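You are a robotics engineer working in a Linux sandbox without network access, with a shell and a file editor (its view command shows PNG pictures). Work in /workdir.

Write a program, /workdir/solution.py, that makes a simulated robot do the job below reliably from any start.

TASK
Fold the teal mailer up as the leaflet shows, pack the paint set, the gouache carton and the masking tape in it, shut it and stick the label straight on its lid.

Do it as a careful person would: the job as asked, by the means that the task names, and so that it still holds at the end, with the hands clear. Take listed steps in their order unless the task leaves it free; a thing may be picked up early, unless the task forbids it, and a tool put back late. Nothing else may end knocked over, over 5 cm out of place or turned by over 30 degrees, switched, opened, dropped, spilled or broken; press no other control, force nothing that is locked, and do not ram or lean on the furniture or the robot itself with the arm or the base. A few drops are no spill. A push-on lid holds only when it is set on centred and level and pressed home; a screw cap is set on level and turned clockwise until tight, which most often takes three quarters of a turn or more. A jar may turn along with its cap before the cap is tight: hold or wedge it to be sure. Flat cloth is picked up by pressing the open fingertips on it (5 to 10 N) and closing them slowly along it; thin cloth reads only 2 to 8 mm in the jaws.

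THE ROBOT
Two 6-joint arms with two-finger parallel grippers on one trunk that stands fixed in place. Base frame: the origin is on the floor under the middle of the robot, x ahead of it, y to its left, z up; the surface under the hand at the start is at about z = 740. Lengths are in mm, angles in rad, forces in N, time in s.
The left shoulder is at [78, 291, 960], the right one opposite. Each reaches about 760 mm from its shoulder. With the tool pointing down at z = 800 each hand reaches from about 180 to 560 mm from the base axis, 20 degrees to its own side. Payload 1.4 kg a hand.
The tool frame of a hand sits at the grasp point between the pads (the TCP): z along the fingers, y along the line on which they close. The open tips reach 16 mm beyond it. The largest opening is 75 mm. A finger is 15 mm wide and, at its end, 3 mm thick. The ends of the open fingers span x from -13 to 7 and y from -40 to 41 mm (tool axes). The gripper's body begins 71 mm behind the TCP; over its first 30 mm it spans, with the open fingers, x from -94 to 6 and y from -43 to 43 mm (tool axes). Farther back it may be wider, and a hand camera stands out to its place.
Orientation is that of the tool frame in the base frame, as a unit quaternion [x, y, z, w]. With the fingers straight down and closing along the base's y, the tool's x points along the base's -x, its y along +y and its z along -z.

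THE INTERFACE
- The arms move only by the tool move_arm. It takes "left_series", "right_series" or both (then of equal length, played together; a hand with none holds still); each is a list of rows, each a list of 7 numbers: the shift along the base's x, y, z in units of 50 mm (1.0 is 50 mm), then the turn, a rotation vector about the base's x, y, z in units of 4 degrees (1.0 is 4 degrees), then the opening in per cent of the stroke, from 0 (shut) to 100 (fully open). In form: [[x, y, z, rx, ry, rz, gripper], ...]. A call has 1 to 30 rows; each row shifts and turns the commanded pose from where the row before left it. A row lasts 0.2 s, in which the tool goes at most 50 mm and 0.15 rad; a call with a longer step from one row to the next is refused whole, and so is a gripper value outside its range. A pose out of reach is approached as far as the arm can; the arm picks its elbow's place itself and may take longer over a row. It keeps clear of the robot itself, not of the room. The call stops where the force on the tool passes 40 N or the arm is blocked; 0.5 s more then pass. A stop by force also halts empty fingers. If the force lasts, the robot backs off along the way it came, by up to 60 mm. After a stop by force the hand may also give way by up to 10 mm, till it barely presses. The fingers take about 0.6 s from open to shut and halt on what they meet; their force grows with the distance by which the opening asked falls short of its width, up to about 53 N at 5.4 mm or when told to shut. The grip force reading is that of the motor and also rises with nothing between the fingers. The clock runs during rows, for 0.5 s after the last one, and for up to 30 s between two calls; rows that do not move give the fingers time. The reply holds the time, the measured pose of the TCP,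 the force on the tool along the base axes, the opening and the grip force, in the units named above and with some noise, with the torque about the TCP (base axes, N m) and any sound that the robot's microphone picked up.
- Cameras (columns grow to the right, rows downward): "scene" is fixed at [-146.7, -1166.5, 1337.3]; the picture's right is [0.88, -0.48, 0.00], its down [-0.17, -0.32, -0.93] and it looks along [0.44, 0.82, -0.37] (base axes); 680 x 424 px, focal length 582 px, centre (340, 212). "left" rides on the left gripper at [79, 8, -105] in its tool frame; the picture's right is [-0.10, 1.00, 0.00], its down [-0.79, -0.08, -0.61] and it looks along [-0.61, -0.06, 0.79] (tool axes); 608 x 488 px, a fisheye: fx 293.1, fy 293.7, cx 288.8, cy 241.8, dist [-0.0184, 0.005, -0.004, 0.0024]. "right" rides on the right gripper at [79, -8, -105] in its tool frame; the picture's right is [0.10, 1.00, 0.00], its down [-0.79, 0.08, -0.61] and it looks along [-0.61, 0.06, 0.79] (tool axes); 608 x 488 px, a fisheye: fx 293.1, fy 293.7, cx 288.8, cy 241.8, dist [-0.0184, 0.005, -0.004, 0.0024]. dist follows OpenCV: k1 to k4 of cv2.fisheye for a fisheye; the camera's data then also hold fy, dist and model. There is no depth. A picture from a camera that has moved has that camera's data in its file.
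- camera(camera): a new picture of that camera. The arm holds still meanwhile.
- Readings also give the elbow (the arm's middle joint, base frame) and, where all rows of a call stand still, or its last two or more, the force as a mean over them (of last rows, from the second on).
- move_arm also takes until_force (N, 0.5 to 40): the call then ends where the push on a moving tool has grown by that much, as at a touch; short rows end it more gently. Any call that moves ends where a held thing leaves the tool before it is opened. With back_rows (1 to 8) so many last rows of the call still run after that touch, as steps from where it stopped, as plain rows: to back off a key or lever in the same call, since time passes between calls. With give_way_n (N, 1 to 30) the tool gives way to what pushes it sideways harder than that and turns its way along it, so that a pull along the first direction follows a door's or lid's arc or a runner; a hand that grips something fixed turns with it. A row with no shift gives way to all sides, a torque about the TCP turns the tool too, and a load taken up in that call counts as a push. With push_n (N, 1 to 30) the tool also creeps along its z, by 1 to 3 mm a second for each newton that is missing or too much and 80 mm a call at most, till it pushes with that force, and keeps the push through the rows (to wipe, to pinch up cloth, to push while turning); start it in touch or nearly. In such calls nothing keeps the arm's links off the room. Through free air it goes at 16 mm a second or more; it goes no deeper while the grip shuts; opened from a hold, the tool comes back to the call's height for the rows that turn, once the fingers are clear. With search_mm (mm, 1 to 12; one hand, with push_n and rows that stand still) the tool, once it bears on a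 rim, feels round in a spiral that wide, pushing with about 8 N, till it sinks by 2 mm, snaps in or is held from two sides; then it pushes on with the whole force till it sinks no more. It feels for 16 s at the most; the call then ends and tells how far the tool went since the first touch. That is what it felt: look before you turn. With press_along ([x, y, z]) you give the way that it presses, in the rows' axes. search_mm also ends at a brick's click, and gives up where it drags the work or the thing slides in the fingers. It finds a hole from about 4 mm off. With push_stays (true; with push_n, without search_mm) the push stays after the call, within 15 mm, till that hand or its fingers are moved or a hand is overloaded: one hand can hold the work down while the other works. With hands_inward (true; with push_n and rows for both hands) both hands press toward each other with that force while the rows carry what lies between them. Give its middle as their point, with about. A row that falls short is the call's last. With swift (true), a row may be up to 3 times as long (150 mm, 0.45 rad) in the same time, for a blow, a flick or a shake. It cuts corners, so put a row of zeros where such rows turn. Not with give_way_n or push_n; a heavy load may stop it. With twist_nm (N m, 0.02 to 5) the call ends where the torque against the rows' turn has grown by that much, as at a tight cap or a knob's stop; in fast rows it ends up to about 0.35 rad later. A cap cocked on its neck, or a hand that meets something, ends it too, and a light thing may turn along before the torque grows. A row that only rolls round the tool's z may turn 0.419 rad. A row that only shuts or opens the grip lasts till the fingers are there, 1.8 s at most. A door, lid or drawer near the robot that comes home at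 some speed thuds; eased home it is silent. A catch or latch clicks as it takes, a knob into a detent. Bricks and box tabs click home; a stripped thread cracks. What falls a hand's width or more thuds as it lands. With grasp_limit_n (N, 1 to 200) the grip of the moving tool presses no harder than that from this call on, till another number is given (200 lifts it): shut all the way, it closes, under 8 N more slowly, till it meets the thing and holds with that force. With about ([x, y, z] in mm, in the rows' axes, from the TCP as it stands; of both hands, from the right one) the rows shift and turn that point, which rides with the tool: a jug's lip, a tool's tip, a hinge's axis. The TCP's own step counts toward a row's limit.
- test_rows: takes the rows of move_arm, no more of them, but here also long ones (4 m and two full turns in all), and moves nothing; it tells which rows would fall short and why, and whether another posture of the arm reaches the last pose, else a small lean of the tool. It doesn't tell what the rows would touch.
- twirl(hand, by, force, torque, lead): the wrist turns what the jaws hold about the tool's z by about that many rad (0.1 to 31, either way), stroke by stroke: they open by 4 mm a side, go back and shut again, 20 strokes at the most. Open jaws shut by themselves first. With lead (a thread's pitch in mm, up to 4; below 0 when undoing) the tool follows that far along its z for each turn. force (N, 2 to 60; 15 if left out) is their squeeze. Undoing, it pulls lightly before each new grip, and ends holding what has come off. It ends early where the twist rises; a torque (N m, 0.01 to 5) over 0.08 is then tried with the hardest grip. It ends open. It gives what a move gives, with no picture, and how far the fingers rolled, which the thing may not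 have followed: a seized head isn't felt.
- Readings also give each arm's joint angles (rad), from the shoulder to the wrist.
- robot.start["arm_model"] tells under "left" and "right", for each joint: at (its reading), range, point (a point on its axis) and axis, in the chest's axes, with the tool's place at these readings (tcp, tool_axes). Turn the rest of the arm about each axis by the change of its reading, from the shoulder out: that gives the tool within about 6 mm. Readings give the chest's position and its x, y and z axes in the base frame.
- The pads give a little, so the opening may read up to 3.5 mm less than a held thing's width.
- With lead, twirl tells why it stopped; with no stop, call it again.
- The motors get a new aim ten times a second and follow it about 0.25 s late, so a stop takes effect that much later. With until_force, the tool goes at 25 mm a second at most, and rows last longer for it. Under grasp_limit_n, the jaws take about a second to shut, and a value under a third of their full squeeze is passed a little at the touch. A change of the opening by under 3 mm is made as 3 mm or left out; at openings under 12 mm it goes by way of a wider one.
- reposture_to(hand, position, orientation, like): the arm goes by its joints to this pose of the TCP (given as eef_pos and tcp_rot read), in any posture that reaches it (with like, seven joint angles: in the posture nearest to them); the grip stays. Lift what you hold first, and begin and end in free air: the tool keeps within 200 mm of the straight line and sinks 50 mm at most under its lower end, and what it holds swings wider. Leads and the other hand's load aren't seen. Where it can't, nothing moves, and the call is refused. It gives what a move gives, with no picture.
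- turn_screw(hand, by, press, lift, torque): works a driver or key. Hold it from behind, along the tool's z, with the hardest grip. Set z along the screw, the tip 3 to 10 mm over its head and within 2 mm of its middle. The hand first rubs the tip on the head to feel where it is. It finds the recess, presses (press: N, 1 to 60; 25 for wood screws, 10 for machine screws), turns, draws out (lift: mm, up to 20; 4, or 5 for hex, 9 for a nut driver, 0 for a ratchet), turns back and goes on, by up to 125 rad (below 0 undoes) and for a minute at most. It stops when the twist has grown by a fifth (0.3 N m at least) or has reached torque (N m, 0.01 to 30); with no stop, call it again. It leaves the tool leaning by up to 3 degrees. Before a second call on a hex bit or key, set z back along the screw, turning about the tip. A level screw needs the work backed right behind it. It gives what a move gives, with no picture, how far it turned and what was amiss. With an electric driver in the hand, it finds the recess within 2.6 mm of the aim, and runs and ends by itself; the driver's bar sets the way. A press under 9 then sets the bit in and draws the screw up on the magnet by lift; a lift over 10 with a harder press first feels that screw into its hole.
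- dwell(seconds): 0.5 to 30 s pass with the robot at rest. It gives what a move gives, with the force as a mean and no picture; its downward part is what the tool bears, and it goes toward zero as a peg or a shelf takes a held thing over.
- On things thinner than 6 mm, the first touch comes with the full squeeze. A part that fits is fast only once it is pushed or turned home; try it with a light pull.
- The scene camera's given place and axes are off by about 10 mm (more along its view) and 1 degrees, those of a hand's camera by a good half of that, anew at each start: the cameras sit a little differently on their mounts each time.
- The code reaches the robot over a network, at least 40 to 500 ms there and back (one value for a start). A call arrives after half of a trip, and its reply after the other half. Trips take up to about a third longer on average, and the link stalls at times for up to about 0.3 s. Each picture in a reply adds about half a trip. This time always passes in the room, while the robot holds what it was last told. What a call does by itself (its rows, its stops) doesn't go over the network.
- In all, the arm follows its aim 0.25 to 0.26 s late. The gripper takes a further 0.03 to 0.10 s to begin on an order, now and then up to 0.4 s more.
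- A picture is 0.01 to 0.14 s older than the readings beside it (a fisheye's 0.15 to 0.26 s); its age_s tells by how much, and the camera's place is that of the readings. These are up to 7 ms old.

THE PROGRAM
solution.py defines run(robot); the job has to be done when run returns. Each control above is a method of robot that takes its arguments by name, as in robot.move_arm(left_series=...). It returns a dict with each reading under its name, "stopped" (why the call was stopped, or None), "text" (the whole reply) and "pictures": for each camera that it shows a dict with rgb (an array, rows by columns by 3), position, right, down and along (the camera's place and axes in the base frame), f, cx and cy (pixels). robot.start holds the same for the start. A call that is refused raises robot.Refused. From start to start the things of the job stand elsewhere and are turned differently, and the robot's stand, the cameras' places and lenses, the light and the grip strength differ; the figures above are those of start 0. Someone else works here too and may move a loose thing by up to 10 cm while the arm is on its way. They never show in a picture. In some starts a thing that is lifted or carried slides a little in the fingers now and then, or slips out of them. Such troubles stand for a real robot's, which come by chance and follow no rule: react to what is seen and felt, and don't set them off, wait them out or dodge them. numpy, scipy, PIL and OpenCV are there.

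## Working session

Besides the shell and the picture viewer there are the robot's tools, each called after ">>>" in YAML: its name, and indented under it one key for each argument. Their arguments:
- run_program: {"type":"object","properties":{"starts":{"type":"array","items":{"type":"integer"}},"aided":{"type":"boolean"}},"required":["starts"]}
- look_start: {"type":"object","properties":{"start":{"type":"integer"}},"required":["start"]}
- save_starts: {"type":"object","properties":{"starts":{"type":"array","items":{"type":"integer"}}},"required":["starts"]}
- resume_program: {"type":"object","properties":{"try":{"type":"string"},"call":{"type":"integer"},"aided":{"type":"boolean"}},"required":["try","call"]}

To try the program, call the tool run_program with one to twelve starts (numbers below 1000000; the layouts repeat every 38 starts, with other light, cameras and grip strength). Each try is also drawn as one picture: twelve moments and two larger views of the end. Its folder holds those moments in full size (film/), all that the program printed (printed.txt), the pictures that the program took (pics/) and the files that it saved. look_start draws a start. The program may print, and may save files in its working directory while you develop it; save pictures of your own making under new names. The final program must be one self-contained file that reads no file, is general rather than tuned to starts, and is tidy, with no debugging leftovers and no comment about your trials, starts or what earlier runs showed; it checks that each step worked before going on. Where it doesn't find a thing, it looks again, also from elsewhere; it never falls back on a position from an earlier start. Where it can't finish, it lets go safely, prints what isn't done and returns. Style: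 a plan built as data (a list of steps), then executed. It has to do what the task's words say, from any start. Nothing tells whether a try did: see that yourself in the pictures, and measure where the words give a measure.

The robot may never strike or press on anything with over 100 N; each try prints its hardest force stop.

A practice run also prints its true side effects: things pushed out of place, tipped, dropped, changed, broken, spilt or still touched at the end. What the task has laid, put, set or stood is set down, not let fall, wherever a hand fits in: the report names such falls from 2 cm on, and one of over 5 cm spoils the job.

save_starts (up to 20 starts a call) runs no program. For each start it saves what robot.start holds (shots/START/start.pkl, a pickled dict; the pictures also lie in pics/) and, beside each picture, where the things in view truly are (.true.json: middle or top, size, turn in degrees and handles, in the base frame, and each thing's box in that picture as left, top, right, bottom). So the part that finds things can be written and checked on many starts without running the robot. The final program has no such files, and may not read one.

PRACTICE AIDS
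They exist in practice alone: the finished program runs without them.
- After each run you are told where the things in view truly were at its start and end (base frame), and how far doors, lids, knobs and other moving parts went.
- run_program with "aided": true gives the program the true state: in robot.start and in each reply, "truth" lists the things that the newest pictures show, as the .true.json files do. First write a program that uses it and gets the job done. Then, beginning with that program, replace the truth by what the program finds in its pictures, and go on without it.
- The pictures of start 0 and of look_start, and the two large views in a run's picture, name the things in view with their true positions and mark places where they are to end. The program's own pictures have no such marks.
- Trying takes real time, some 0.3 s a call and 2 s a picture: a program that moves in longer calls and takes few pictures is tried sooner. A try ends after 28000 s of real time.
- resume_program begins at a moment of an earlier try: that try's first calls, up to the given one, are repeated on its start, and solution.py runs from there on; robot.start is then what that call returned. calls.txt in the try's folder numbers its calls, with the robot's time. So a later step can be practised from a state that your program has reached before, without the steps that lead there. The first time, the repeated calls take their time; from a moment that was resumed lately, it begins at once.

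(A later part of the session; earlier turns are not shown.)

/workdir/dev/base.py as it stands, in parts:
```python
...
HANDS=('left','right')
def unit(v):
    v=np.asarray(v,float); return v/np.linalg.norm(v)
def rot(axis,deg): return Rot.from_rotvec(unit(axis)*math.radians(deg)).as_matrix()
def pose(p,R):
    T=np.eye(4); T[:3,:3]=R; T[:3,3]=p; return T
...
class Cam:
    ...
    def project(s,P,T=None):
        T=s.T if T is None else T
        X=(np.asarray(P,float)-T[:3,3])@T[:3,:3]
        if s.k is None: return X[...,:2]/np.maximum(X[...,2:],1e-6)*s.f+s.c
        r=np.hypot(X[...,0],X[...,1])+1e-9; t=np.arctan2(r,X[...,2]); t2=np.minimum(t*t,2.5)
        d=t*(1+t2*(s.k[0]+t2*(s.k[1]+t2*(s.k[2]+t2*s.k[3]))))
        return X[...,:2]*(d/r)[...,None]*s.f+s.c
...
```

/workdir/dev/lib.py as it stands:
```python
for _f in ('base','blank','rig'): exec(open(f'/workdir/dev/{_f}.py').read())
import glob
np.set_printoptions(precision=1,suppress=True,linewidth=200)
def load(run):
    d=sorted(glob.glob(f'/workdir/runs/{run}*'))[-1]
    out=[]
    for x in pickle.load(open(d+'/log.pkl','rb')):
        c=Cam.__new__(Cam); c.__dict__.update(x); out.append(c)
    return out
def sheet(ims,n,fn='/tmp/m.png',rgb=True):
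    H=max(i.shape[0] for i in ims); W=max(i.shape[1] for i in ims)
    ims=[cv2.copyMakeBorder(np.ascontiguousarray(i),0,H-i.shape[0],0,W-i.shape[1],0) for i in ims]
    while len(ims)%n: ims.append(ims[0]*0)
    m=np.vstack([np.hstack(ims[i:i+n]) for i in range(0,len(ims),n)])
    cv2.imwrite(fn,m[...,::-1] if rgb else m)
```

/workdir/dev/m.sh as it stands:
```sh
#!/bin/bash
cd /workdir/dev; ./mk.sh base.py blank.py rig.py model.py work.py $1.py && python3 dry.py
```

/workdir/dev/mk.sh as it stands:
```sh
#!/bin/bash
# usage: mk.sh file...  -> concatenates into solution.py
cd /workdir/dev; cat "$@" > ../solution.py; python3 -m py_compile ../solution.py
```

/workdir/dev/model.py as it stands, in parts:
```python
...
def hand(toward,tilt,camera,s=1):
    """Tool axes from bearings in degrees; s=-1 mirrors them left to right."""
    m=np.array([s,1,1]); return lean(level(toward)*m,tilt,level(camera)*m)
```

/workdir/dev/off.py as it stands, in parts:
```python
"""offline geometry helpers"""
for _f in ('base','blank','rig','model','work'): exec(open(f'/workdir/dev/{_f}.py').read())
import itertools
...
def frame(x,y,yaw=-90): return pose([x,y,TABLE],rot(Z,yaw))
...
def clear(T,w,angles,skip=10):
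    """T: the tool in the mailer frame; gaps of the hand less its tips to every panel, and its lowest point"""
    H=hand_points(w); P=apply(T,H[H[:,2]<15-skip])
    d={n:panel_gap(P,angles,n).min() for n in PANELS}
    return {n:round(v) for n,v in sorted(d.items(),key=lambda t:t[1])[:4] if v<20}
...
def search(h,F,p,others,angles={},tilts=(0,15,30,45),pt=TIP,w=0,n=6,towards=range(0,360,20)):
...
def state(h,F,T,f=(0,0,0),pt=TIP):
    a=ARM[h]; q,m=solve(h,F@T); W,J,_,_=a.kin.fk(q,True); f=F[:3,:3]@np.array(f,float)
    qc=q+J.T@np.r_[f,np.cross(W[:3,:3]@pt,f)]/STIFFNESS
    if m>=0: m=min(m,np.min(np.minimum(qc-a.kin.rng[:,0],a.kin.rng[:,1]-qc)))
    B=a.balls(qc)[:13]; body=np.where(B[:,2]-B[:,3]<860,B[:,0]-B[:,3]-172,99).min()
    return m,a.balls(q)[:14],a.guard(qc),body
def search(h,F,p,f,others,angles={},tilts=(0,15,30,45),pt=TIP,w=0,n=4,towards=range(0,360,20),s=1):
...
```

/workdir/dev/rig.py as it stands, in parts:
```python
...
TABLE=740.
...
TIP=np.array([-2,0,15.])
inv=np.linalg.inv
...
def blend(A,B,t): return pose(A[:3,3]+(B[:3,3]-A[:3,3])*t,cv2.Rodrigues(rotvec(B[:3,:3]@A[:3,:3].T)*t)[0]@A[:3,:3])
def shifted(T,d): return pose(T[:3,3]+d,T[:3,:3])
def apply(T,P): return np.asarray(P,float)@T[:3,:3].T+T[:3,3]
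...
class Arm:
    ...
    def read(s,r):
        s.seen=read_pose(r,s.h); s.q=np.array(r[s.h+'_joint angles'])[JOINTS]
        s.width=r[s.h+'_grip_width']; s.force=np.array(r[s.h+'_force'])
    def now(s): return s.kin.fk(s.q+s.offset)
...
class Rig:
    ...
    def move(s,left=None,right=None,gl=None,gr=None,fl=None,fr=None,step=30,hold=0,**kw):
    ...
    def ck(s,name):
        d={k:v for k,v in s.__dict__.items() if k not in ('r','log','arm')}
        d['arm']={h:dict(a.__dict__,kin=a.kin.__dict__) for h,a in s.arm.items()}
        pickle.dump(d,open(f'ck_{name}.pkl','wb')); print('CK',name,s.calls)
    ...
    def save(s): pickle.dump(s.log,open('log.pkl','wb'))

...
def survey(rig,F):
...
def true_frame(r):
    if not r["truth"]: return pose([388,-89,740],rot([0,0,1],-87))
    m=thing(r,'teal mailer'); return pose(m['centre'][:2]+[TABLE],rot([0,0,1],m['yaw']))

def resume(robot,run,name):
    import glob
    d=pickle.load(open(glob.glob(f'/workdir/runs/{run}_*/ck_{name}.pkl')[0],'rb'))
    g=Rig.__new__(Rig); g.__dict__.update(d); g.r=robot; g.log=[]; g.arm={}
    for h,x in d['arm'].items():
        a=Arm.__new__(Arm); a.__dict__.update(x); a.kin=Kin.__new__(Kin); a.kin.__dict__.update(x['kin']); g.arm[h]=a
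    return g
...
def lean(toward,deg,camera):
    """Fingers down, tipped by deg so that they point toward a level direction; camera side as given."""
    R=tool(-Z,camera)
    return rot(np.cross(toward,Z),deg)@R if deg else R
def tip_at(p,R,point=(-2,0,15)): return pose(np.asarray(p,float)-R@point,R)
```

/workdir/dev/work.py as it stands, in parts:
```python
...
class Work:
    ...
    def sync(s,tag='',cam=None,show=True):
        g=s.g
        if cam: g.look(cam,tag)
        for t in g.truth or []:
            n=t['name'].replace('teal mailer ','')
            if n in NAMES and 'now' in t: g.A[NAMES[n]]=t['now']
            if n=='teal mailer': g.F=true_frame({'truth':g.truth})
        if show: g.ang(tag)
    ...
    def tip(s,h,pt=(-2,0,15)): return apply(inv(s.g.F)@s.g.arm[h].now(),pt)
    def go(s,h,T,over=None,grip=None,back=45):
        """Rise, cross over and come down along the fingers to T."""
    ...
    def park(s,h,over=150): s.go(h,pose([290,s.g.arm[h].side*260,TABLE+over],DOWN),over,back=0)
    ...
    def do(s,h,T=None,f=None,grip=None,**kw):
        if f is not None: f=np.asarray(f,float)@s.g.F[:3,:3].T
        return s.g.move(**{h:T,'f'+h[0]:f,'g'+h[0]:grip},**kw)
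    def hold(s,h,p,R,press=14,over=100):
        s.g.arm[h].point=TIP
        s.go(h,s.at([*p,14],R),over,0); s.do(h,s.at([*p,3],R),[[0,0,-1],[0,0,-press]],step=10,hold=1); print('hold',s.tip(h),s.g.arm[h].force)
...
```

>>> resume_program:
  try: "011_start13"
  call: 20
  aided: true

```text
start 13: the program ran to its end; ended at 78 s after 35 calls; force stops 0; side effects: pc mailer is still touched; picture: runs/044_start13/film.png
truly, at the start (base frame, mm): teal mailer middle [388.0, -89.0, 741.0], turned -87.0 degrees; paint set middle [575.0, 148.0, 750.0], turned 70.0 degrees; teal mailer inside top [392.0, -88.0, 743.0], turned -87.0 degrees; gouache carton middle [302.0, 331.0, 751.0], turned -3.0 degrees; masking tape middle [435.0, 272.0, 749.0], turned -115.0 degrees; label middle [300.0, -432.0, 815.0], turned -77.0 degrees; teal mailer right outer wall middle [394.0, -209.0, 741.0], turned to -0.0 degrees (shut 90.0, open 0.0); teal mailer right front ear middle [311.0, -208.0, 741.0], turned to -0.0 degrees (shut 90.0, open 0.0); teal mailer right wall top middle [396.0, -240.0, 741.0], turned to 0.0 degrees (shut 90.0, open 0.0); teal mailer front wall middle [304.0, -93.0, 741.0], turned to 0.0 degrees (shut 90.0, open 0.0); teal mailer right inner wall middle [398.0, -271.0, 741.0], turned to 0.0 degrees (shut 90.0, open 0.0); teal mailer right back ear middle [476.0, -199.0, 741.0], turned to 0.0 degrees (shut 90.0, open 0.0); teal mailer back wall middle [472.0, -84.0, 741.0], turned to -0.0 degrees (shut 90.0, open 0.0); teal mailer left front ear middle [299.0, 22.0, 741.0], turned to -0.0 degrees (shut 90.0, open 0.0); teal mailer left outer wall middle [381.0, 32.0, 741.0], turned to -0.0 degrees (shut 90.0, open 0.0);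 teal mailer right lid wing middle [561.0, -181.0, 741.0], turned to 0.0 degrees (shut 90.0, open 0.0)
truly, at the end (base frame, mm): teal mailer middle [396.0, -91.0, 741.0], turned -82.0 degrees; paint set middle [575.0, 148.0, 750.0], turned 70.0 degrees; teal mailer inside top [400.0, -90.0, 743.0], turned -82.0 degrees; gouache carton middle [302.0, 331.0, 751.0], turned -3.0 degrees; masking tape middle [435.0, 272.0, 749.0], turned -115.0 degrees; label middle [300.0, -432.0, 815.0], turned -77.0 degrees; teal mailer front wall middle [313.0, -102.0, 742.0], turned to 0.0 degrees (shut 90.0, open 0.0); teal mailer left outer wall middle [380.0, 29.0, 742.0], turned to 0.4 degrees (shut 90.0, open 0.0); teal mailer back wall middle [479.0, -79.0, 742.0], turned to 0.0 degrees (shut 90.0, open 0.0); teal mailer left back ear middle [463.0, 34.0, 742.0], turned to 0.0 degrees (shut 90.0, open 0.0); teal mailer left front ear middle [299.0, 12.0, 742.0], turned to 0.0 degrees (shut 90.0, open 0.0); teal mailer left wall top middle [376.0, 60.0, 742.0], turned to -0.0 degrees (shut 90.0, open 0.0); teal mailer right front ear middle [329.0, -215.0, 742.0], turned to 0.0 degrees (shut 90.0, open 0.0); teal mailer left inner wall middle [372.0, 90.0, 742.0], turned to -0.0 degrees (shut 90.0, open 0.0); teal mailer right outer wall middle [412.0, -210.0, 742.0], turned to 0.2 degrees (shut 90.0, open 0.0); teal mailer lid middle [561.0, -69.0, 742.0], turned to -0.0 degrees (shut 90.0, open 0.0)
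truly, parts that move: teal mailer right outer wall turns from 90 (shut) to 0 (open) degrees: -0 at the start, -0 to 0.2 on the way, 0.2 at the end; teal mailer right front ear turns from 90 (shut) to 0 (open) degrees: -0 at the start, -0 to -0 on the way, 0 at the end; teal mailer right wall top turns from 90 (shut) to 0 (open) degrees: 0 at the start, 0 to 0 on the way, 0 at the end; teal mailer front wall turns from 90 (shut) to 0 (open) degrees: 0 at the start, 0 to 6.2 on the way, 0 at the end; teal mailer right inner wall turns from 90 (shut) to 0 (open) degrees: 0 at the start, 0 to 0 on the way, 0 at the end; teal mailer right back ear turns from 90 (shut) to 0 (open) degrees: 0 at the start, 0 to 0 on the way, 0 at the end; teal mailer back wall turns from 90 (shut) to 0 (open) degrees: -0 at the start, -0 to -0 on the way, 0 at the end; teal mailer left front ear turns from 90 (shut) to 0 (open) degrees: -0 at the start, -0 to -0 on the way, 0 at the end
hold [-35.2  -3.7  -0.5] [ 0.6 -0.9 12. ]
GAP 27 36 29 right body
GAP 28 33 28 right body
in [   3.3 -105.5    0.6]
open [   2.2 -105.4    1.1] 14.0 0.1
open 54.2 @[390, -90, 741] -85 t0
-1 [  -1.8 -107.3    2.8] 14.4 1.1; 0 [  -2.2 -106.6    4. ] 14.8 2.3; 1 [  -1.9 -107.1    5.7] 14.8 4.1; 2 [  -2.1 -106.7    7.6] 14.8 6.2; 3 [ -9.  -91.2  17.9] 20.2 0.0; 
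up 59.4 @[391, -90, 741] -85 t0
GAP 40 36 33 right body
GAP 41 33 32 right body
in [   3.3 -108.2    0.5]
open [   0.6 -104.6    0.8] 14.4 0.0
open 68.5 @[392, -90, 741] -84 t0
-1 [  -1.  -106.1    3.3] 14.8 1.5; 0 [  -1.2 -105.9    3.8] 14.8 2.2; 1 [  -0.9 -105.7    4.2] 14.8 2.9; 2 [  -1.1 -105.4    5.7] 15.1 4.0; 3 [  -1.2 -105.     7.8] 15.5 5.6; 4 [   0.3 -104.2    7.5] 15.5 5.8; 5 [   0.1 -104.3    7.5] 15.5 6.1; 6 [-11.8 -71.6  21.6] 29.9 0.0; 
up 76.2 @[396, -91, 741] -82 t0
```

```bash
cd /workdir/dev; cat > /tmp/a.py <<'E'
exec(open('/workdir/dev/off.py').read())
for F in (frame(388,-89,-87),frame(400,60,-90)):
  for cam in (0,180):
    for x in (30,):
        R=hand(90,9,cam); pt=np.array([-2,np.sign(R[:,1]@-Y)*20,15])
        O=[(tip_at([x,-111,0],R,pt),(0,13,-5),pt),(tip_at([x,-101,31],R,pt),(0,15,0),pt)]
        print(cam,x); search('left',F,[x-15,10,3],(0,-6,-22),O,tilts=(30,45),n=3)
E
python3 /tmp/a.py
```

```text
0 30
other margins [(np.float64(0.79), 99), (np.float64(0.85), 99)]
16 10 0.24 (320, 30, 290) {'base': 2, 'back': 14, 'lid': 15}
40 8 0.42 (320, 30, 320) {'base': 3, 'back': 13, ('back ear', -1): 13, 'lid': 15}
10 -3 0.62 (340, 30, 310) {'base': 2, 'back': 14, ('back ear', -1): 15, ('outer', -1): 18}
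19 27 0.63 (340, 45, 310) {'base': 0, 'back': 0, ('outer', -1): 2, 'lid': 2}
35 13 0.73 (340, 45, 250) {'base': 5, 'back': 17}
9 23 0.73 (340, 45, 280) {'base': 0, 'back': 1, 'lid': 3, ('wing', -1): 14}
180 30
other margins [(-1, 99), (np.float64(-0.06), 99)]
21 27 0.62 (340, 30, 310) {'base': 2, 'back': 14, ('back ear', -1): 15, ('outer', -1): 18}
34 21 0.42 (320, 30, 320) {'base': 3, 'back': 13, ('back ear', -1): 13, 'lid': 15}
34 22 0.24 (320, 30, 290) {'base': 2, 'back': 14, 'lid': 15}
49 51 0.63 (340, 45, 310) {'base': 0, 'back': 0, ('outer', -1): 2, 'lid': 2}
41 43 0.73 (340, 45, 280) {'base': 0, 'back': 1, 'lid': 3, ('wing', -1): 14}
59 34 0.73 (340, 45, 250) {'base': 5, 'back': 17}
0 30
other margins [(np.float64(0.88), 99), (np.float64(0.78), 99)]
3 -13 0.62 (0, 30, 330) {'base': 2, ('outer', -1): 14, ('back ear', -1): 20}
40 -17 0.51 (340, 30, 340) {'base': 3, ('back ear', -1): 13, ('outer', -1): 13, 'back': 13}
-18 -20 1.01 (0, 30, 300) {'base': 5}
41 7 0.12 (0, 45, 0) {'base': 0, ('outer', -1): 0, ('back ear', -1): 6, 'back': 7}
2 3 0.64 (0, 45, 330) {'base': 0, 'back': 0, ('outer', -1): 0, ('back ear', -1): 2}
54 -7 0.62 (340, 45, 340) {'base': 0, 'back': 0, ('outer', -1): 0, ('back ear', -1): 5}
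180 30
other margins [(-1, 99), (-1, 99)]
47 26 0.73 (340, 30, 250) {'base': 8}
23 33 0.76 (340, 30, 280) {'base': 5, 'back': 18}
22 41 0.79 (340, 30, 310) {'base': 2, 'back': 14, ('back ear', -1): 15, ('outer', -1): 18}
49 52 0.75 (340, 45, 310) {'base': 0, 'back': 0, ('outer', -1): 2, 'lid': 2}
50 52 0.12 (0, 45, 0) {'base': 0, ('outer', -1): 0, ('back ear', -1): 6, 'back': 7}
55 45 0.62 (340, 45, 340) {'base': 0, 'back': 0, ('outer', -1): 0, ('back ear', -1): 5}
```

```bash
cd /workdir/dev; cat > /tmp/a.py <<'E'
exec(open('/workdir/dev/lib.py').read())
ims=[]
for s in (0,25,27,21):
    st=pickle.load(open(f'/workdir/shots/{s}/start.pkl','rb')); c=Cam(st['pictures']['scene']); im=c.rgb.copy()
    print(s,c.T[:3,3],st['chest position'])
    for z,col in ((740,(255,0,0)),(840,(0,255,0))):
        P=[[150,-350,z],[150,350,z],[-50,350,z],[-50,-350,z]]
        cv2.polylines(im,[c.project(P).round().astype(np.int32)],True,col,1)
    ims.append(im)
sheet(ims,2)
E
python3 /tmp/a.py
```

```text
0 [ -146.7 -1166.5  1337.3] [0.2, -0.1, 960.0]
25 [ -183.2 -1248.7  1468.6] [0.0, -0.0, 960.2]
27 [  -98.2 -1308.4  1224.3] [0.0, -0.1, 960.0]
21 [ -137.2 -1172.1  1415. ] [-0.1, 0.0, 959.9]
```

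View /tmp/m.png

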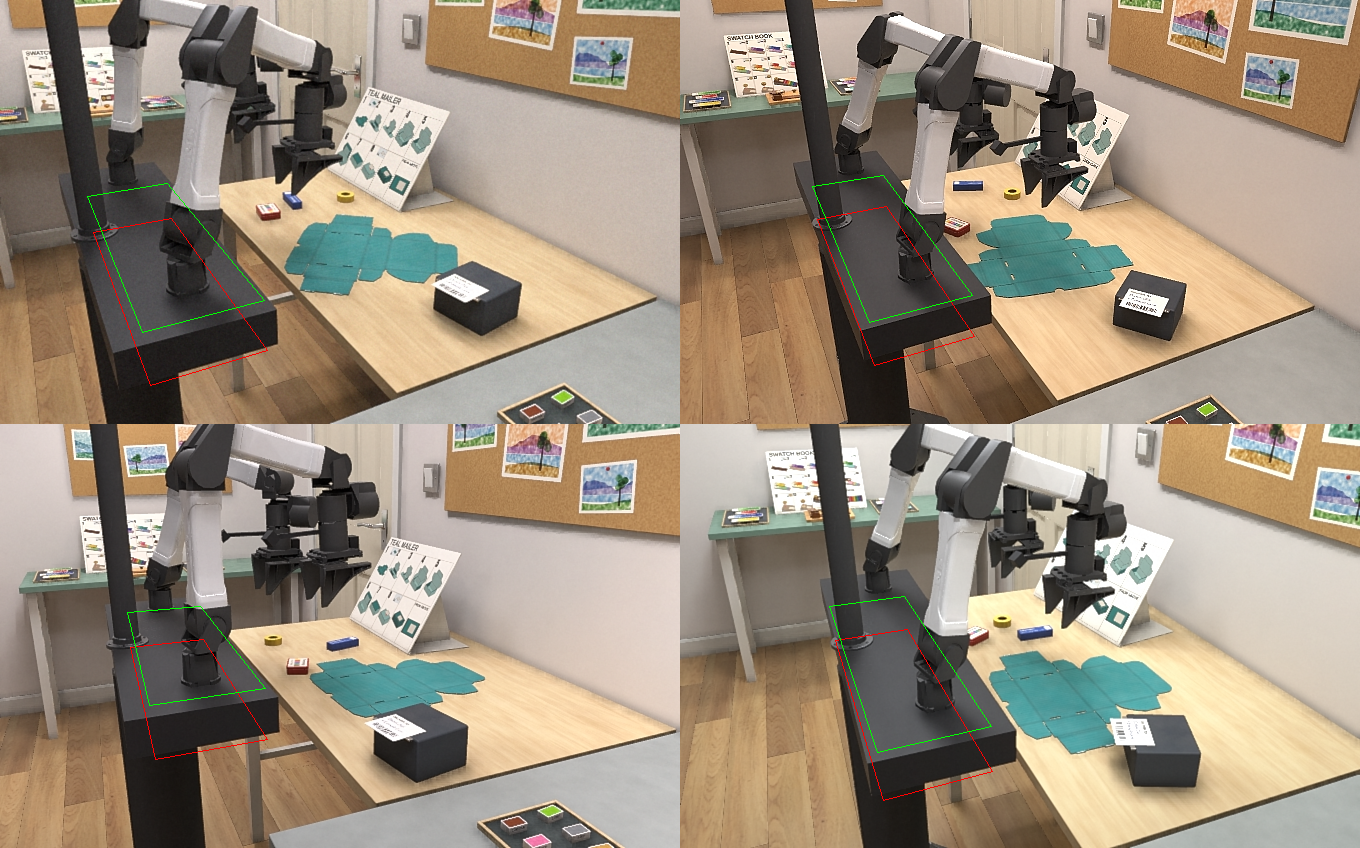

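```bash
cd /workdir/dev; cat > /tmp/a.py <<'E'
exec(open('/workdir/dev/lib.py').read())
import json
for s in range(38):
    T={}
    for c in ('scene','left','right'):
        for t in json.load(open(f'/workdir/shots/{s}/pics/000_{c}.true.json'))['things']: T[t['name']]=t
    t=T['label']; B=pose(t['centre'],rot(Z,t['yaw']))
    P=apply(B,[[x,y,0] for x in np.linspace(-60,60,13) for y in np.linspace(-9,109,13)]+[[x,-33,0] for x in (-40,0,40)])
    m=lambda a,b:P[(P[:,0]>a)&(P[:,0]<b),1].max(initial=-999)
    print(s,t['centre'][:2],t['yaw'],'ymax',m(0,999).round(),'in 330-470',m(330,470).round(),'goods',[[int(v) for v in T[n]['centre'][:2]] for n in ('paint set','gouache carton','masking tape') if n in T])
E
python3 /tmp/a.py
```

```text
0 [513.0, -452.0] -80.0 ymax -374.0 in 330-470 -999.0 goods [[401, 197], [494, 246], [643, 205]]
1 [580.0, -297.0] -111.0 ymax -238.0 in 330-470 -999.0 goods [[565, 399], [301, 252], [496, 263]]
2 [456.0, -281.0] -65.0 ymax -181.0 in 330-470 -210.0 goods [[457, 430], [337, 362], [513, 333]]
3 [401.0, -458.0] -108.0 ymax -398.0 in 330-470 -398.0 goods [[330, 216], [460, 110], [255, -8]]
4 [452.0, -267.0] -125.0 ymax -213.0 in 330-470 -215.0 goods [[234, 280], [511, 151], [352, 375]]
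5 [484.0, -357.0] -74.0 ymax -269.0 in 330-470 -299.0 goods [[353, 215], [457, 405], [464, 259]]
6 [486.0, -448.0] -98.0 ymax -387.0 in 330-470 -404.0 goods [[593, 133], [443, 156], [561, 317]]
7 [330.0, -360.0] -68.0 ymax -264.0 in 330-470 -264.0 goods [[526, 389], [268, 199], [342, 341]]
8 [319.0, -498.0] -65.0 ymax -398.0 in 330-470 -398.0 goods [[210, 134], [405, 234], [411, 116]]
9 [312.0, -317.0] -113.0 ymax -258.0 in 330-470 -262.0 goods [[285, 323], [407, 407], [498, 362]]
10 [358.0, -238.0] -122.0 ymax -182.0 in 330-470 -182.0 goods [[276, 386], [385, 503], [407, 302]]
11 [473.0, -305.0] -85.0 ymax -236.0 in 330-470 -245.0 goods [[518, 330], [405, 340], [441, 507]]
12 [447.0, -337.0] -80.0 ymax -259.0 in 330-470 -273.0 goods [[486, 316], [497, 199], [398, 152]]
13 [300.0, -432.0] -77.0 ymax -349.0 in 330-470 -349.0 goods [[575, 148], [302, 331], [435, 272]]
14 [545.0, -421.0] -80.0 ymax -343.0 in 330-470 -999.0 goods [[394, 337], [291, 214], [406, 233]]
15 [428.0, -431.0] -77.0 ymax -348.0 in 330-470 -361.0 goods [[312, 165], [480, 156], [583, 140]]
16 [517.0, -345.0] -63.0 ymax -242.0 in 330-470 -324.0 goods [[502, 371], [622, 232], [371, 413]]
17 [433.0, -482.0] -120.0 ymax -426.0 in 330-470 -426.0 goods [[318, 186], [483, 159], [488, 296]]
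18 [382.0, -344.0] -63.0 ymax -241.0 in 330-470 -241.0 goods [[279, 407], [434, 414], [245, 200]]
19 [376.0, -400.0] -100.0 ymax -339.0 in 330-470 -339.0 goods [[468, 123], [407, 221], [563, 129]]
20 [342.0, -421.0] -70.0 ymax -327.0 in 330-470 -327.0 goods [[265, 227], [463, 162], [258, 104]]
21 [374.0, -454.0] -112.0 ymax -395.0 in 330-470 -395.0 goods [[273, 151], [430, 109], [376, 215]]
22 [424.0, -365.0] -128.0 ymax -312.0 in 330-470 -312.0 goods [[307, 214], [508, 197], [439, 384]]
23 [358.0, -337.0] -67.0 ymax -239.0 in 330-470 -239.0 goods [[267, 387], [494, 457], [313, 245]]
24 [439.0, -332.0] -77.0 ymax -249.0 in 330-470 -265.0 goods [[315, 156], [438, 312], [278, 317]]
25 [446.0, -528.0] -53.0 ymax -414.0 in 330-470 -438.0 goods [[268, 50], [402, 289], [500, 178]]
26 [578.0, -307.0] -95.0 ymax -246.0 in 330-470 -999.0 goods [[378, 361], [594, 361], [369, 265]]
27 [328.0, -534.0] -81.0 ymax -458.0 in 330-470 -458.0 goods [[344, 0], [520, 129], [354, 247]]
28 [403.0, -427.0] -127.0 ymax -374.0 in 330-470 -374.0 goods [[492, 108], [328, 305], [371, 217]]
29 [481.0, -413.0] -95.0 ymax -352.0 in 330-470 -370.0 goods [[402, 332], [306, 240], [415, 199]]
30 [515.0, -353.0] -97.0 ymax -292.0 in 330-470 -999.0 goods [[545, 284], [443, 318], [315, 158]]
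31 [473.0, -345.0] -82.0 ymax -270.0 in 330-470 -285.0 goods [[390, 217], [433, 384], [296, 330]]
32 [451.0, -386.0] -73.0 ymax -297.0 in 330-470 -320.0 goods [[379, 249], [502, 168], [318, 139]]
33 [456.0, -259.0] -112.0 ymax -200.0 in 330-470 -209.0 goods [[321, 427], [379, 329], [209, 277]]
34 [534.0, -320.0] -115.0 ymax -262.0 in 330-470 -999.0 goods [[406, 257], [531, 382], [556, 259]]
35 [551.0, -470.0] -56.0 ymax -359.0 in 330-470 -999.0 goods [[475, 160], [582, 224], [443, 63]]
36 [498.0, -370.0] -68.0 ymax -274.0 in 330-470 -318.0 goods [[272, 299], [399, 291], [438, 143]]
37 [345.0, -411.0] -123.0 ymax -356.0 in 330-470 -356.0 goods [[394, 246], [563, 85], [295, 207]]
```

```bash
cd /workdir/dev; cat > skills.py <<'E'
def flat(x,y,yaw): return pose([x,y,TABLE],rot(Z,yaw))
def yaw_of(F): return math.degrees(math.atan2(F[1,0],F[0,0]))
def wrap(a): return (a+180)%360-180
GRIPS=np.array([(s*x,y,3.) for s in (1,-1) for x,y in ((182,0),(120,0),(115,-82),(115,82),(60,-85),(60,0),(100,178),(50,165),(50,245))]+[(0,0,3),(0,165,3)])
def pressing(a,p):
    """Tool pose with the shut fingertips at p, leaning only as far as the reach demands."""
    d=np.r_[p[:2]-[60,300*a.side],0]; return tip_at(p,lean(unit(d),np.clip((np.linalg.norm(d)-380)/4.5,0,42),-d))
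def drag(w,frames,points=None,press=7):
    g=w.g; arms=[g.arm[h] for h in HANDS]
    if points is None:
        P=np.array([apply(F,GRIPS) for F in frames]); cost=[]
        for a in arms:
            r=np.hypot(P[...,0]-60,P[...,1]-300*a.side)
            cost.append((np.maximum(r-500,0)*3+np.maximum(240-r,0)*3+np.maximum(290-P[...,0],0)*3).max(0))
        score=np.minimum((P[:,:,None,1]-P[:,None,:,1]).min(0),260)-cost[0][:,None]-cost[1][None]
        points=GRIPS[list(np.unravel_index(score.argmax(),score.shape))]; print('drag',points,score.max())
    at=lambda F,z=0:[pressing(a,apply(F,p+Z*z)) for a,p in zip(arms,points)]
    for a,T in zip(arms,at(frames[0],12)): a.point=TIP; w.go(a.h,T,70,0,back=30)
    g.move(*at(frames[0]),fl=[-Z,-Z*press],fr=[-Z,-Z*press],step=10,hold=1)
    tips=lambda:np.array([apply(a.now(),TIP) for a in arms])
    held=apply(inv(frames[0]),tips()); held[:,2]=3; points=held
    way=[at(F) for F in frames[1:]]; P=np.array([apply(F,points) for F in frames]); D=np.diff(P,axis=0); D/=np.linalg.norm(D,axis=2,keepdims=True)+.1
    g.move([T[0] for T in way],[T[1] for T in way],fl=.45*press*D[:,0]-Z*press,fr=.45*press*D[:,1]-Z*press,step=15,hold=1)
    for _ in range(4):
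        e=(P[-1]-tips())*[1,1,0]; print('e',e.ravel(),end=' ')
        if np.abs(e).max()<4: break
        f=[.45*press*x/max(4,np.linalg.norm(x))+.1*x-Z*press for x in e]; g.move(fl=f[0],fr=f[1],hold=1)
    here=[pressing(a,p) for a,p in zip(arms,tips())]
    g.move(*[[T,T,shifted(T,Z*50)] for T in here],fl=[-Z*press,-Z,0*Z],fr=[-Z*press,-Z,0*Z],step=25); g.F=frames[-1]
def between(A,B,n=6): return [blend(A,B,t) for t in np.linspace(0,1,n)]
E
sed -i 's/work.py \$1.py/work.py skills.py $1.py/' m.sh; sed -i "s/'model','work')/'model','work','skills')/" off.py
cat > e22.py <<'E'
def run(robot):
    g=Rig(robot); g.F=true_frame(robot.start); g.F=survey(g,g.F); w=Work(g); g.ck('cal')
    print(g.F[:2,3],yaw_of(g.F)); w.park('right'); w.park('left')
    drag(w,between(g.F,flat(310,30,-90))); w.sync('dragged','scene'); g.ck('s1'); g.save()
E
./mk.sh base.py blank.py rig.py model.py work.py skills.py e22.py
```

```text
(no output)
```

>>> run_program:
  starts: [11]
  aided: true

```text
start 11: the program ran to its end; ended at 52 s after 33 calls; force stops 0; side effects: none; picture: runs/045_start11/film.png
truly, at the start (base frame, mm): teal mailer middle [424.0, 25.0, 741.0], turned -67.0 degrees; paint set middle [518.0, 330.0, 750.0], turned 20.0 degrees; teal mailer inside top [428.0, 27.0, 743.0], turned -67.0 degrees; gouache carton middle [405.0, 340.0, 751.0], turned 161.0 degrees; masking tape middle [441.0, 507.0, 749.0], turned 161.0 degrees; label middle [473.0, -305.0, 815.0], turned -85.0 degrees; teal mailer left inner wall middle [353.0, 193.0, 741.0], turned to 0.0 degrees (shut 90.0, open 0.0); sienna watercolour pan middle [393.0, -558.0, 752.0], turned -91.0 degrees; teal mailer left wall top middle [365.0, 165.0, 741.0], turned to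 0.0 degrees (shut 90.0, open 0.0); teal mailer left outer wall middle [377.0, 136.0, 741.0], turned to -0.0 degrees (shut 90.0, open 0.0); lime watercolour pan middle [457.0, -557.0, 752.0], turned -84.0 degrees; rose watercolour pan middle [393.0, -603.0, 752.0], turned -90.0 degrees; teal mailer left front ear middle [303.0, 98.0, 741.0], turned to -0.0 degrees (shut 90.0, open 0.0); label feeder middle [523.0, -301.0, 777.0], turned -85.0 degrees; teal mailer left back ear middle [455.0, 163.0, 741.0], turned to 0.0 degrees (shut 90.0, open 0.0); grey watercolour pan middle [457.0, -605.0, 752.0], turned -93.0 degrees
truly, at the end (base frame, mm): teal mailer middle [373.0, 29.0, 742.0], turned -75.0 degrees; paint set middle [518.0, 330.0, 750.0], turned 20.0 degrees; teal mailer inside top [376.0, 30.0, 743.0], turned -75.0 degrees; gouache carton middle [405.0, 340.0, 751.0], turned 161.0 degrees; masking tape middle [441.0, 507.0, 749.0], turned 161.0 degrees; label middle [473.0, -305.0, 815.0], turned -85.0 degrees; teal mailer left inner wall middle [326.0, 205.0, 742.0], turned to 0.0 degrees (shut 90.0, open 0.0); teal mailer left wall top middle [334.0, 175.0, 742.0], turned to -0.0 degrees (shut 90.0, open 0.0); teal mailer right front ear middle [322.0, -103.0, 742.0], turned to 0.0 degrees (shut 90.0, open 0.0); teal mailer left outer wall middle [342.0, 146.0, 742.0], turned to -0.0 degrees (shut 90.0, open 0.0); teal mailer right wall top middle [411.0, -118.0, 742.0], turned to -0.0 degrees (shut 90.0, open 0.0); teal mailer right inner wall middle [419.0, -148.0, 742.0], turned to 0.0 degrees (shut 90.0, open 0.0); teal mailer right outer wall middle [403.0, -89.0, 742.0], turned to 0.0 degrees (shut 90.0, open 0.0); teal mailer left front ear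 middle [263.0, 118.0, 742.0], turned to 0.0 degrees (shut 90.0, open 0.0); teal mailer left back ear middle [423.0, 160.0, 742.0], turned to 0.0 degrees (shut 90.0, open 0.0); teal mailer front wall middle [292.0, 7.0, 742.0], turned to 0.0 degrees (shut 90.0, open 0.0)
truly, parts that move: teal mailer left inner wall turns from 90 (shut) to 0 (open) degrees: 0 at the start, 0 to 0 on the way, 0 at the end; teal mailer left wall top turns from 90 (shut) to 0 (open) degrees: 0 at the start, 0 to 0 on the way, -0 at the end; teal mailer left outer wall turns from 90 (shut) to 0 (open) degrees: -0 at the start, -0 to -0 on the way, -0 at the end; teal mailer left front ear turns from 90 (shut) to 0 (open) degrees: -0 at the start, -0 to -0 on the way, 0 at the end; teal mailer left back ear turns from 90 (shut) to 0 (open) degrees: 0 at the start, 0 to 0 on the way, 0 at the end; teal mailer back wall turns from 90 (shut) to 0 (open) degrees: -0 at the start, -0 to -0 on the way, -0 at the end; teal mailer front wall turns from 90 (shut) to 0 (open) degrees: 0 at the start, 0 to 0 on the way, 0 at the end; teal mailer left lid wing turns from 90 (shut) to 0 (open) degrees: 0 at the start, 0 to 0 on the way, 0 at the end
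left [0.07, 0.45, 0.77, 0.54, 0.15, 0.14]
right [0.07, 1.63, 3.27, 1.62, 0.16, 0.14]
cal [-6.  -1.6  1.1 -1.4  0.3  0.6  1.5 -0.8  0.8  2.9  2.3  3.9 -0.6  0.  -1.8  0.4  0.3  0.3 -0.2 -0.1 -0.1 -1.6 -2.9  2.9 -0.5 -1.9  0.6] rms 1.11
CK cal 20
[420.2  29.9] -65.87753182613739
drag [[-182.    0.    3.]
 [ 182.    0.    3.]] 260.0
e [ 1.6  1.5  0.  -4.  -5.6  0. ] e [-2.9 -0.5  0.   0.6  3.8  0. ] dragged 51.9 @[373, 29, 742] -75 t0
CK s1 33
```

```bash
cd /workdir/dev; cat > skills.py <<'E'
def flat(x,y,yaw): return pose([x,y,TABLE],rot(Z,yaw))
def yaw_of(F): return math.degrees(math.atan2(F[1,0],F[0,0]))
def wrap(a): return (a+180)%360-180
def between(A,B,n=6): return [blend(A,B,t) for t in np.linspace(0,1,n)]
NOOKS={'notch':((0,-107,0),(0,-1,0))}
for s_ in (1,-1):
    NOOKS['front',s_]=((s_*146,-59,0),(s_*.8,-.6,0)); NOOKS['back',s_]=((s_*146,59,0),(s_*.8,.6,0)); NOOKS['flap',s_]=((s_*84,221,0),(s_*.8,.6,0))
PAIRS=[p[::k] for s in (1,-1) for p in ((('front',s),('back',-s)),(('flap',s),('front',-s)),(('flap',s),'notch')) for k in (1,-1)]
def standing(a,p):
    """Tool pose with the shut fingertips standing at p, leaning only as far as the reach demands."""
    d=np.r_[p[:2]-[60,300*a.side],0]; tilt=np.clip((np.linalg.norm(d)-400)/4.5,0,42)
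    return tip_at(p+Z*7*math.sin(math.radians(tilt)),lean(unit(d),tilt,-d))
def pair_score(pair,frames):
    P=np.array([apply(F,[NOOKS[k][0] for k in pair]) for F in frames]); r=np.hypot(P[...,0]-60,P[...,1]-[300,-300])
    return min((P[:,0,1]-P[:,1,1]).min(),230)-3*(np.maximum(r-520,0)+np.maximum(230-r,0)+np.maximum(285-P[...,0],0)).max(0).sum()
def carry(w,frames,pair=None,squeeze=3.5,down=2):
    g=w.g; arms=[g.arm[h] for h in HANDS]
    pair=pair or max(PAIRS,key=lambda p:pair_score(p,frames)); print('carry',pair,pair_score(pair,frames))
    seat,out=(np.array([NOOKS[k][i] for k in pair],float) for i in (0,1)); u=unit(seat[1]-seat[0])
    at=lambda F,off=0,z=0:[standing(a,apply(F,p)) for a,p in zip(arms,seat+out*off+Z*z)]
    force=lambda F,k:dict(fl=F[:3,:3]@u*k-Z*down,fr=-F[:3,:3]@u*k-Z*down)
    tips=lambda F:apply(inv(F),[apply(a.now(),TIP) for a in arms])-seat
    F=frames[0]
    for a,T in zip(arms,at(F,16,12)): a.point=TIP; w.go(a.h,T,70,0,back=30)
    g.move(*at(F,16),**force(F,0),step=10,hold=1); print(tips(F).ravel())
    g.move(*at(F),**force(F,squeeze),step=6,hold=1); print(tips(F).ravel())
    g.move(*map(list,zip(*[at(F) for F in frames[1:]])),**{k:[force(F,squeeze)[k] for F in frames[1:]] for k in ('fl','fr')},step=15,hold=1); F=frames[-1]; print(tips(F).ravel())
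    g.move(*[[a,b,c] for a,b,c in zip(at(F),at(F,16,2),at(F,16,50))],**{k:[v,0*v] for k,v in force(F,0).items()},step=15); g.F=F
E
cat > e22.py <<'E'
def run(robot):
    g=resume(robot,'045','s1'); w=Work(g); g.F=flat(373,29,-75)
    for goal in (flat(400,0,-130),flat(400,0,-180),flat(380,0,-130),flat(310,30,-90)):
        carry(w,between(g.F,goal)); w.sync('moved','left')
    g.ck('s1'); g.save()
E
./m.sh e22
```

```text
GAP 67 138 137 left body
dry ok 61
```

>>> resume_program:
  try: "045_start11"
  call: 33
  aided: true

```text
start 11: the program ran to its end; ended at 112 s after 36 calls; force stops 0; side effects: none; picture: runs/046_start11/film.png
truly, at the start (base frame, mm): teal mailer middle [424.0, 25.0, 741.0], turned -67.0 degrees; paint set middle [518.0, 330.0, 750.0], turned 20.0 degrees; teal mailer inside top [428.0, 27.0, 743.0], turned -67.0 degrees; gouache carton middle [405.0, 340.0, 751.0], turned 161.0 degrees; masking tape middle [441.0, 507.0, 749.0], turned 161.0 degrees; label middle [473.0, -305.0, 815.0], turned -85.0 degrees; teal mailer left inner wall middle [353.0, 193.0, 741.0], turned to 0.0 degrees (shut 90.0, open 0.0); sienna watercolour pan middle [393.0, -558.0, 752.0], turned -91.0 degrees; teal mailer left wall top middle [365.0, 165.0, 741.0], turned to 0.0 degrees (shut 90.0, open 0.0); teal mailer left outer wall middle [377.0, 136.0, 741.0], turned to -0.0 degrees (shut 90.0, open 0.0); lime watercolour pan middle [457.0, -557.0, 752.0], turned -84.0 degrees; rose watercolour pan middle [393.0, -603.0, 752.0], turned -90.0 degrees; teal mailer left front ear middle [303.0, 98.0, 741.0], turned to -0.0 degrees (shut 90.0, open 0.0); label feeder middle [523.0, -301.0, 777.0], turned -85.0 degrees;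 teal mailer left back ear middle [455.0, 163.0, 741.0], turned to 0.0 degrees (shut 90.0, open 0.0); grey watercolour pan middle [457.0, -605.0, 752.0], turned -93.0 degrees
truly, at the end (base frame, mm): teal mailer middle [318.0, 24.0, 742.0], turned -93.0 degrees; paint set middle [518.0, 330.0, 750.0], turned 20.0 degrees; teal mailer inside top [322.0, 24.0, 743.0], turned -93.0 degrees; gouache carton middle [405.0, 340.0, 751.0], turned 161.0 degrees; masking tape middle [441.0, 507.0, 749.0], turned 161.0 degrees; label middle [472.0, -308.0, 815.0], turned -84.0 degrees; teal mailer right back ear middle [396.0, -94.0, 742.0], turned to 0.1 degrees (shut 90.0, open 0.0); teal mailer left front ear middle [241.0, 143.0, 742.0], turned to 0.1 degrees (shut 90.0, open 0.0); teal mailer right wall top middle [311.0, -128.0, 742.0], turned to 0.0 degrees (shut 90.0, open 0.0); teal mailer left wall top middle [326.0, 176.0, 742.0], turned to 0.1 degrees (shut 90.0, open 0.0); teal mailer left inner wall middle [327.0, 206.0, 742.0], turned to 0.0 degrees (shut 90.0, open 0.0); teal mailer right inner wall middle [310.0, -158.0, 742.0], turned to 0.0 degrees (shut 90.0, open 0.0); teal mailer right outer wall middle [313.0, -97.0, 742.0], turned to -0.0 degrees (shut 90.0, open 0.0); teal mailer left outer wall middle [324.0, 145.0, 742.0], turned to -0.0 degrees (shut 90.0, open 0.0); teal mailer right lid wing middle [481.0, -86.0, 742.0], turned to 0.0 degrees (shut 90.0, open 0.0); teal mailer back wall middle [403.0, 20.0, 742.0], turned to -0.0 degrees (shut 90.0, open 0.0)
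truly, parts that move: teal mailer left inner wall turns from 90 (shut) to 0 (open) degrees: 0 at the start, 0 to 0 on the way, 0 at the end; teal mailer left wall top turns from 90 (shut) to 0 (open) degrees: 0 at the start, 0 to 0.1 on the way, 0.1 at the end; teal mailer left outer wall turns from 90 (shut) to 0 (open) degrees: -0 at the start, -0 to -0 on the way, -0 at the end; teal mailer left front ear turns from 90 (shut) to 0 (open) degrees: -0 at the start, -0 to 0.1 on the way, 0.1 at the end; teal mailer left back ear turns from 90 (shut) to 0 (open) degrees: 0 at the start, 0 to 0 on the way, 0 at the end; teal mailer back wall turns from 90 (shut) to 0 (open) degrees: -0 at the start, -0 to -0 on the way, -0 at the end; teal mailer front wall turns from 90 (shut) to 0 (open) degrees: 0 at the start, 0 to 0 on the way, -0 at the end; teal mailer left lid wing turns from 90 (shut) to 0 (open) degrees: 0 at the start, 0 to 0 on the way, 0 at the end
carry (('front', -1), ('back', 1)) 209.6683869919309
[-12.4 -10.5   0.   13.   10.6  -0.4]
[-2.5 -3.9  0.5  2.2  6.1  0.1]
[  3.3 -15.1  -1.2  -9.9  11.4  -0.8]
moved 66.9 @[408, -1, 742] -127 t0
carry ('notch', ('flap', 1)) 230.0
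[  0.6 -18.5   0.2   4.1  16.7  19.8]
[ 2.1 -0.9  1.4  5.2 -7.9 -0.6]
[ 35.    0.2   0.6 -21.2 -18.6  -0.3]
moved 82.9 @[451, 24, 742] -150 t0
carry (('front', -1), ('flap', 1)) 230.0
[ -9.  -13.7   1.2   2.1   9.6   8.2]
[  0.1  -3.2   2.5 -20.7 -13.    4.9]
[  6.2  24.5   2.8 -14.6 -10.9   1.8]
moved 97.5 @[396, 2, 742] -137 t0
carry (('front', -1), ('back', 1)) 121.16396274979252
[-12.7 -11.8  -0.1   7.6  11.1  -1.2]
[-5.6 -7.6  0.1 -7.3  4.6 -0.9]
[-3.7 10.2  0.5  5.1 -0.8 -0.8]
GAP 67 138 137 left body
moved 112.0 @[318, 24, 742] -93 t0
CK s1 69
```

```bash
cd /workdir/dev; cat >> skills.py <<'E'
def about(p,axis,deg):
    R=rot(axis,deg); return pose(np.asarray(p,float)-R@p,R)
def prise(w,h,edge,n,pivot,axis,angles,push,lift,camera,along=0,tilt=4,wd=60,follow=0,down=4,name=None,shrink=0):
    """Presses a pad against a cut edge and takes it up by friction."""
    g=w.g; a=g.arm[h]; edge=np.r_[edge,0.]; n=unit(np.r_[n,0.]); F=g.F.copy(); pivot=np.r_[pivot,0.]
    R=rot(np.cross(-n,Z),tilt)@rot(n,along)@lean(-n,0,camera)
    a.point=pt=np.array([5 if R[2,0]<-.1 else -8 if R[2,0]>.1 else -2,np.sign(R[:,1]@n)*wd/2,15])
    radius=lambda p:np.linalg.norm(np.cross(p-pivot,axis))
    def st(t):
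        p=w.tip(h,pt); w.sync(show=False); g.F=F
        print(f'{t}:',(p-t0).round(0),f'r{radius(p)-radius(edge):.0f} a={g.A.get(name,0):.0f}',end='; '); return p
    t0=edge
    w.go(h,w.at(edge+n*10+Z*12,R,pt),45,wd,back=30)
    w.do(h,w.at(edge+n*8,R,pt),[0,0,-1.5],step=8,hold=1)
    w.do(h,w.at(edge,R,pt),[-n*2-Z*2,-n*3-Z*down],step=10,hold=1); st('meet')
    w.do(h,w.at(edge,R,pt),[-n*push-Z*down],step=10,hold=1); p0=st('in'); p0=edge+n*((p0-edge)@n)+Z*p0[2]; ok=True
    for k in angles:
        M=about(pivot,axis,k); t0=apply(M,p0)-M[:3,:3]@n*shrink*(k/angles[-1])**2
        w.do(h,w.at(t0,rot(axis,k*follow)@R,pt),M[:3,:3]@(-n*push+Z*lift*min(1,.3+k/25)),step=8); p=st(k)
        if radius(p)<radius(t0)-12: print('SLIP'); ok=False; break
    w.do(h,w.at(p+rot(axis,k)@n*25,rot(axis,k*follow)@R,pt),hold=2); w.sync('   free'); a.point=TIP
    return ok
E
cat > /tmp/a.py <<'E'
exec(open('/workdir/dev/off.py').read())
F=frame(318,24,-93); n=unit([-.322,.947,0])
for along in (-15,-25,-35):
    R=rot(np.cross(-n,Z),4)@rot(n,along)@lean(-n,0,-X); pt=np.array([5,np.sign(R[:,1]@n)*30,15]); print(along,R[:,2],R[:,0])
    O=[]
    for k in (0,20,40):
        M=about([0,56.5,0],X,k); O.append((tip_at(apply(M,[-98,208,0]),R,pt),M[:3,:3]@(-n*7+Z*3),pt)); print(k,state('left',F,*O[-1])[0],clear(O[-1][0],60,{'back':k*.85,'lid':k*.3}))
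    if along==-25: search('right',F,[-25,15,3],(0,3,-20),O,tilts=(15,30,45),n=2,s=-1,angles={'back':35,'lid':12})
E
python3 /tmp/a.py
```

```text
-15 [ 0.3  0.  -1. ] [-1.  -0.  -0.3]
0 0.6257379590926035 {('wing', -1): 7, 'lid': 13, 'flap': 17}
20 0.4897507710502327 {('wing', -1): 7, 'lid': 9, 'flap': 10}
40 0.4265332125599437 {'lid': 3, 'flap': 3, ('wing', -1): 7}
-25 [ 0.4  0.1 -0.9] [-0.9  0.  -0.4]
0 0.8410562145102639 {('wing', -1): 3, 'lid': 12}
20 0.6925814985417491 {('wing', -1): 7, 'lid': 13, 'flap': 14}
40 0.6115368203566767 {'lid': 6, 'flap': 7, ('wing', -1): 8}
other margins [(np.float64(0.84), 99), (np.float64(0.69), 99), (np.float64(0.61), 99)]
60 60 0.68 (40, 15, 130) {'base': 10}
60 60 0.53 (60, 15, 120) {'base': 9}
60 60 0.75 (0, 30, 300) {'lid': 4, 'back': 4, 'base': 5, ('back ear', 1): 12}
60 60 0.82 (20, 30, 140) {'base': 7}
60 60 0.79 (0, 45, 150) {'base': 3, ('back ear', 1): 13, ('outer', 1): 17, 'back': 18}
60 60 0.88 (0, 45, 180) {'base': 4, ('outer', 1): 16}
-35 [ 0.6  0.1 -0.8] [-0.8  0.  -0.6]
0 0.8372894183217643 {('wing', -1): 0, 'lid': 11}
20 0.842910434734246 {('wing', -1): 6, 'lid': 16, 'flap': 18}
40 0.8015062661334604 {('wing', -1): 7, 'lid': 10, 'flap': 12}
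```

```bash
cd /workdir/dev; cat > e23.py <<'E'
def run(robot):
    g=resume(robot,'046','s1'); w=Work(g); g.F=flat(318,24,-93)
    w.park('left')
    w.hold('right',[-25,15],hand(0,30,270,-1),12); w.do('right',f=[0,3,-20]); w.sync('held','left')
    prise(w,'left',[-100,207.3],[-.322,.947],[0,56.5],X,[3,7,12,18,25,32,39,45],7,3.5,-X,along=-25,name='back',shrink=2)
    w.sync('','left'); g.ck('pried'); g.save()
E
./m.sh e23
```

```text
dry ok 25
```

>>> resume_program:
  try: "046_start11"
  call: 69
  aided: true

```text
start 11: the program ran to its end; ended at 136 s after 15 calls; force stops 0; side effects: pc mailer is still touched; pc mailer lid is still touched; pc mailer left dust is still touched; picture: runs/047_start11/film.png
truly, at the start (base frame, mm): teal mailer middle [424.0, 25.0, 741.0], turned -67.0 degrees; paint set middle [518.0, 330.0, 750.0], turned 20.0 degrees; teal mailer inside top [428.0, 27.0, 743.0], turned -67.0 degrees; gouache carton middle [405.0, 340.0, 751.0], turned 161.0 degrees; masking tape middle [441.0, 507.0, 749.0], turned 161.0 degrees; label middle [473.0, -305.0, 815.0], turned -85.0 degrees; teal mailer left inner wall middle [353.0, 193.0, 741.0], turned to 0.0 degrees (shut 90.0, open 0.0); sienna watercolour pan middle [393.0, -558.0, 752.0], turned -91.0 degrees; teal mailer left wall top middle [365.0, 165.0, 741.0], turned to 0.0 degrees (shut 90.0, open 0.0); teal mailer left outer wall middle [377.0, 136.0, 741.0], turned to -0.0 degrees (shut 90.0, open 0.0); lime watercolour pan middle [457.0, -557.0, 752.0], turned -84.0 degrees; rose watercolour pan middle [393.0, -603.0, 752.0], turned -90.0 degrees; teal mailer left front ear middle [303.0, 98.0, 741.0], turned to -0.0 degrees (shut 90.0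, open 0.0); label feeder middle [523.0, -301.0, 777.0], turned -85.0 degrees; teal mailer left back ear middle [455.0, 163.0, 741.0], turned to 0.0 degrees (shut 90.0, open 0.0); grey watercolour pan middle [457.0, -605.0, 752.0], turned -93.0 degrees
truly, at the end (base frame, mm): teal mailer middle [319.0, 24.0, 741.0], turned -93.0 degrees; paint set middle [518.0, 330.0, 750.0], turned 20.0 degrees; teal mailer inside top [323.0, 24.0, 743.0], turned -93.0 degrees; gouache carton middle [405.0, 340.0, 751.0], turned 161.0 degrees; masking tape middle [441.0, 507.0, 749.0], turned 161.0 degrees; teal mailer left lid wing middle [491.0, 118.0, 742.0], turned to 0.0 degrees (shut 90.0, open 0.0); teal mailer back wall middle [403.0, 20.0, 741.0], turned to -0.0 degrees (shut 90.0, open 0.0); teal mailer left back ear middle [407.0, 135.0, 742.0], turned to 0.0 degrees (shut 90.0, open 0.0); teal mailer lid middle [485.0, 16.0, 741.0], turned to 0.0 degrees (shut 90.0, open 0.0); teal mailer front wall middle [235.0, 28.0, 742.0], turned to 0.0 degrees (shut 90.0, open 0.0); teal mailer left outer wall middle [324.0, 145.0, 741.0], turned to 0.0 degrees (shut 90.0, open 0.0); teal mailer tuck flap middle [563.0, 12.0, 742.0], turned to 0.3 degrees (shut 90.0, open 0.0); teal mailer left wall top middle [326.0, 176.0, 742.0], turned to 0.1 degrees (shut 90.0, open 0.0); teal mailer right outer wall middle [313.0, -97.0, 741.0], turned to -0.0 degrees (shut 90.0, open 0.0); teal mailer right back ear middle [396.0, -94.0, 742.0], turned to 0.1 degrees (shut 90.0, open 0.0); teal mailer left front ear middle [241.0, 143.0, 742.0], turned to 0.1 degrees (shut 90.0, open 0.0)
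truly, parts that move: teal mailer left inner wall turns from 90 (shut) to 0 (open) degrees: 0 at the start, 0 to 0 on the way, 0 at the end; teal mailer left wall top turns from 90 (shut) to 0 (open) degrees: 0 at the start, 0 to 0.1 on the way, 0.1 at the end; teal mailer left outer wall turns from 90 (shut) to 0 (open) degrees: -0 at the start, -0 to -0 on the way, 0 at the end; teal mailer left front ear turns from 90 (shut) to 0 (open) degrees: -0 at the start, -0 to 0.1 on the way, 0.1 at the end; teal mailer left back ear turns from 90 (shut) to 0 (open) degrees: 0 at the start, 0 to 0 on the way, 0 at the end; teal mailer right front ear turns from 90 (shut) to 0 (open) degrees: 0 at the start, 0 to 0 on the way, 0 at the end; teal mailer right wall top turns from 90 (shut) to 0 (open) degrees: -0 at the start, -0 to -0 on the way, 0 at the end; teal mailer right inner wall turns from 90 (shut) to 0 (open) degrees: 0 at the start, 0 to 0 on the way, 0 at the end
hold [-25.8  18.2   0.9] [-0.7 -0.4 14. ]
held 122.6 @[318, 24, 741] -93 t0
meet: [-1. -2.  4.] r-2 a=-0; in: [  4. -13.   2.] r-13 a=-0; 3: [ 12. -33.  -7.] r-45 a=-0; SLIP
   free 135.7 @[319, 24, 741] -93 t0
 135.7 @[319, 24, 741] -93 t0
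CK pried 84
```

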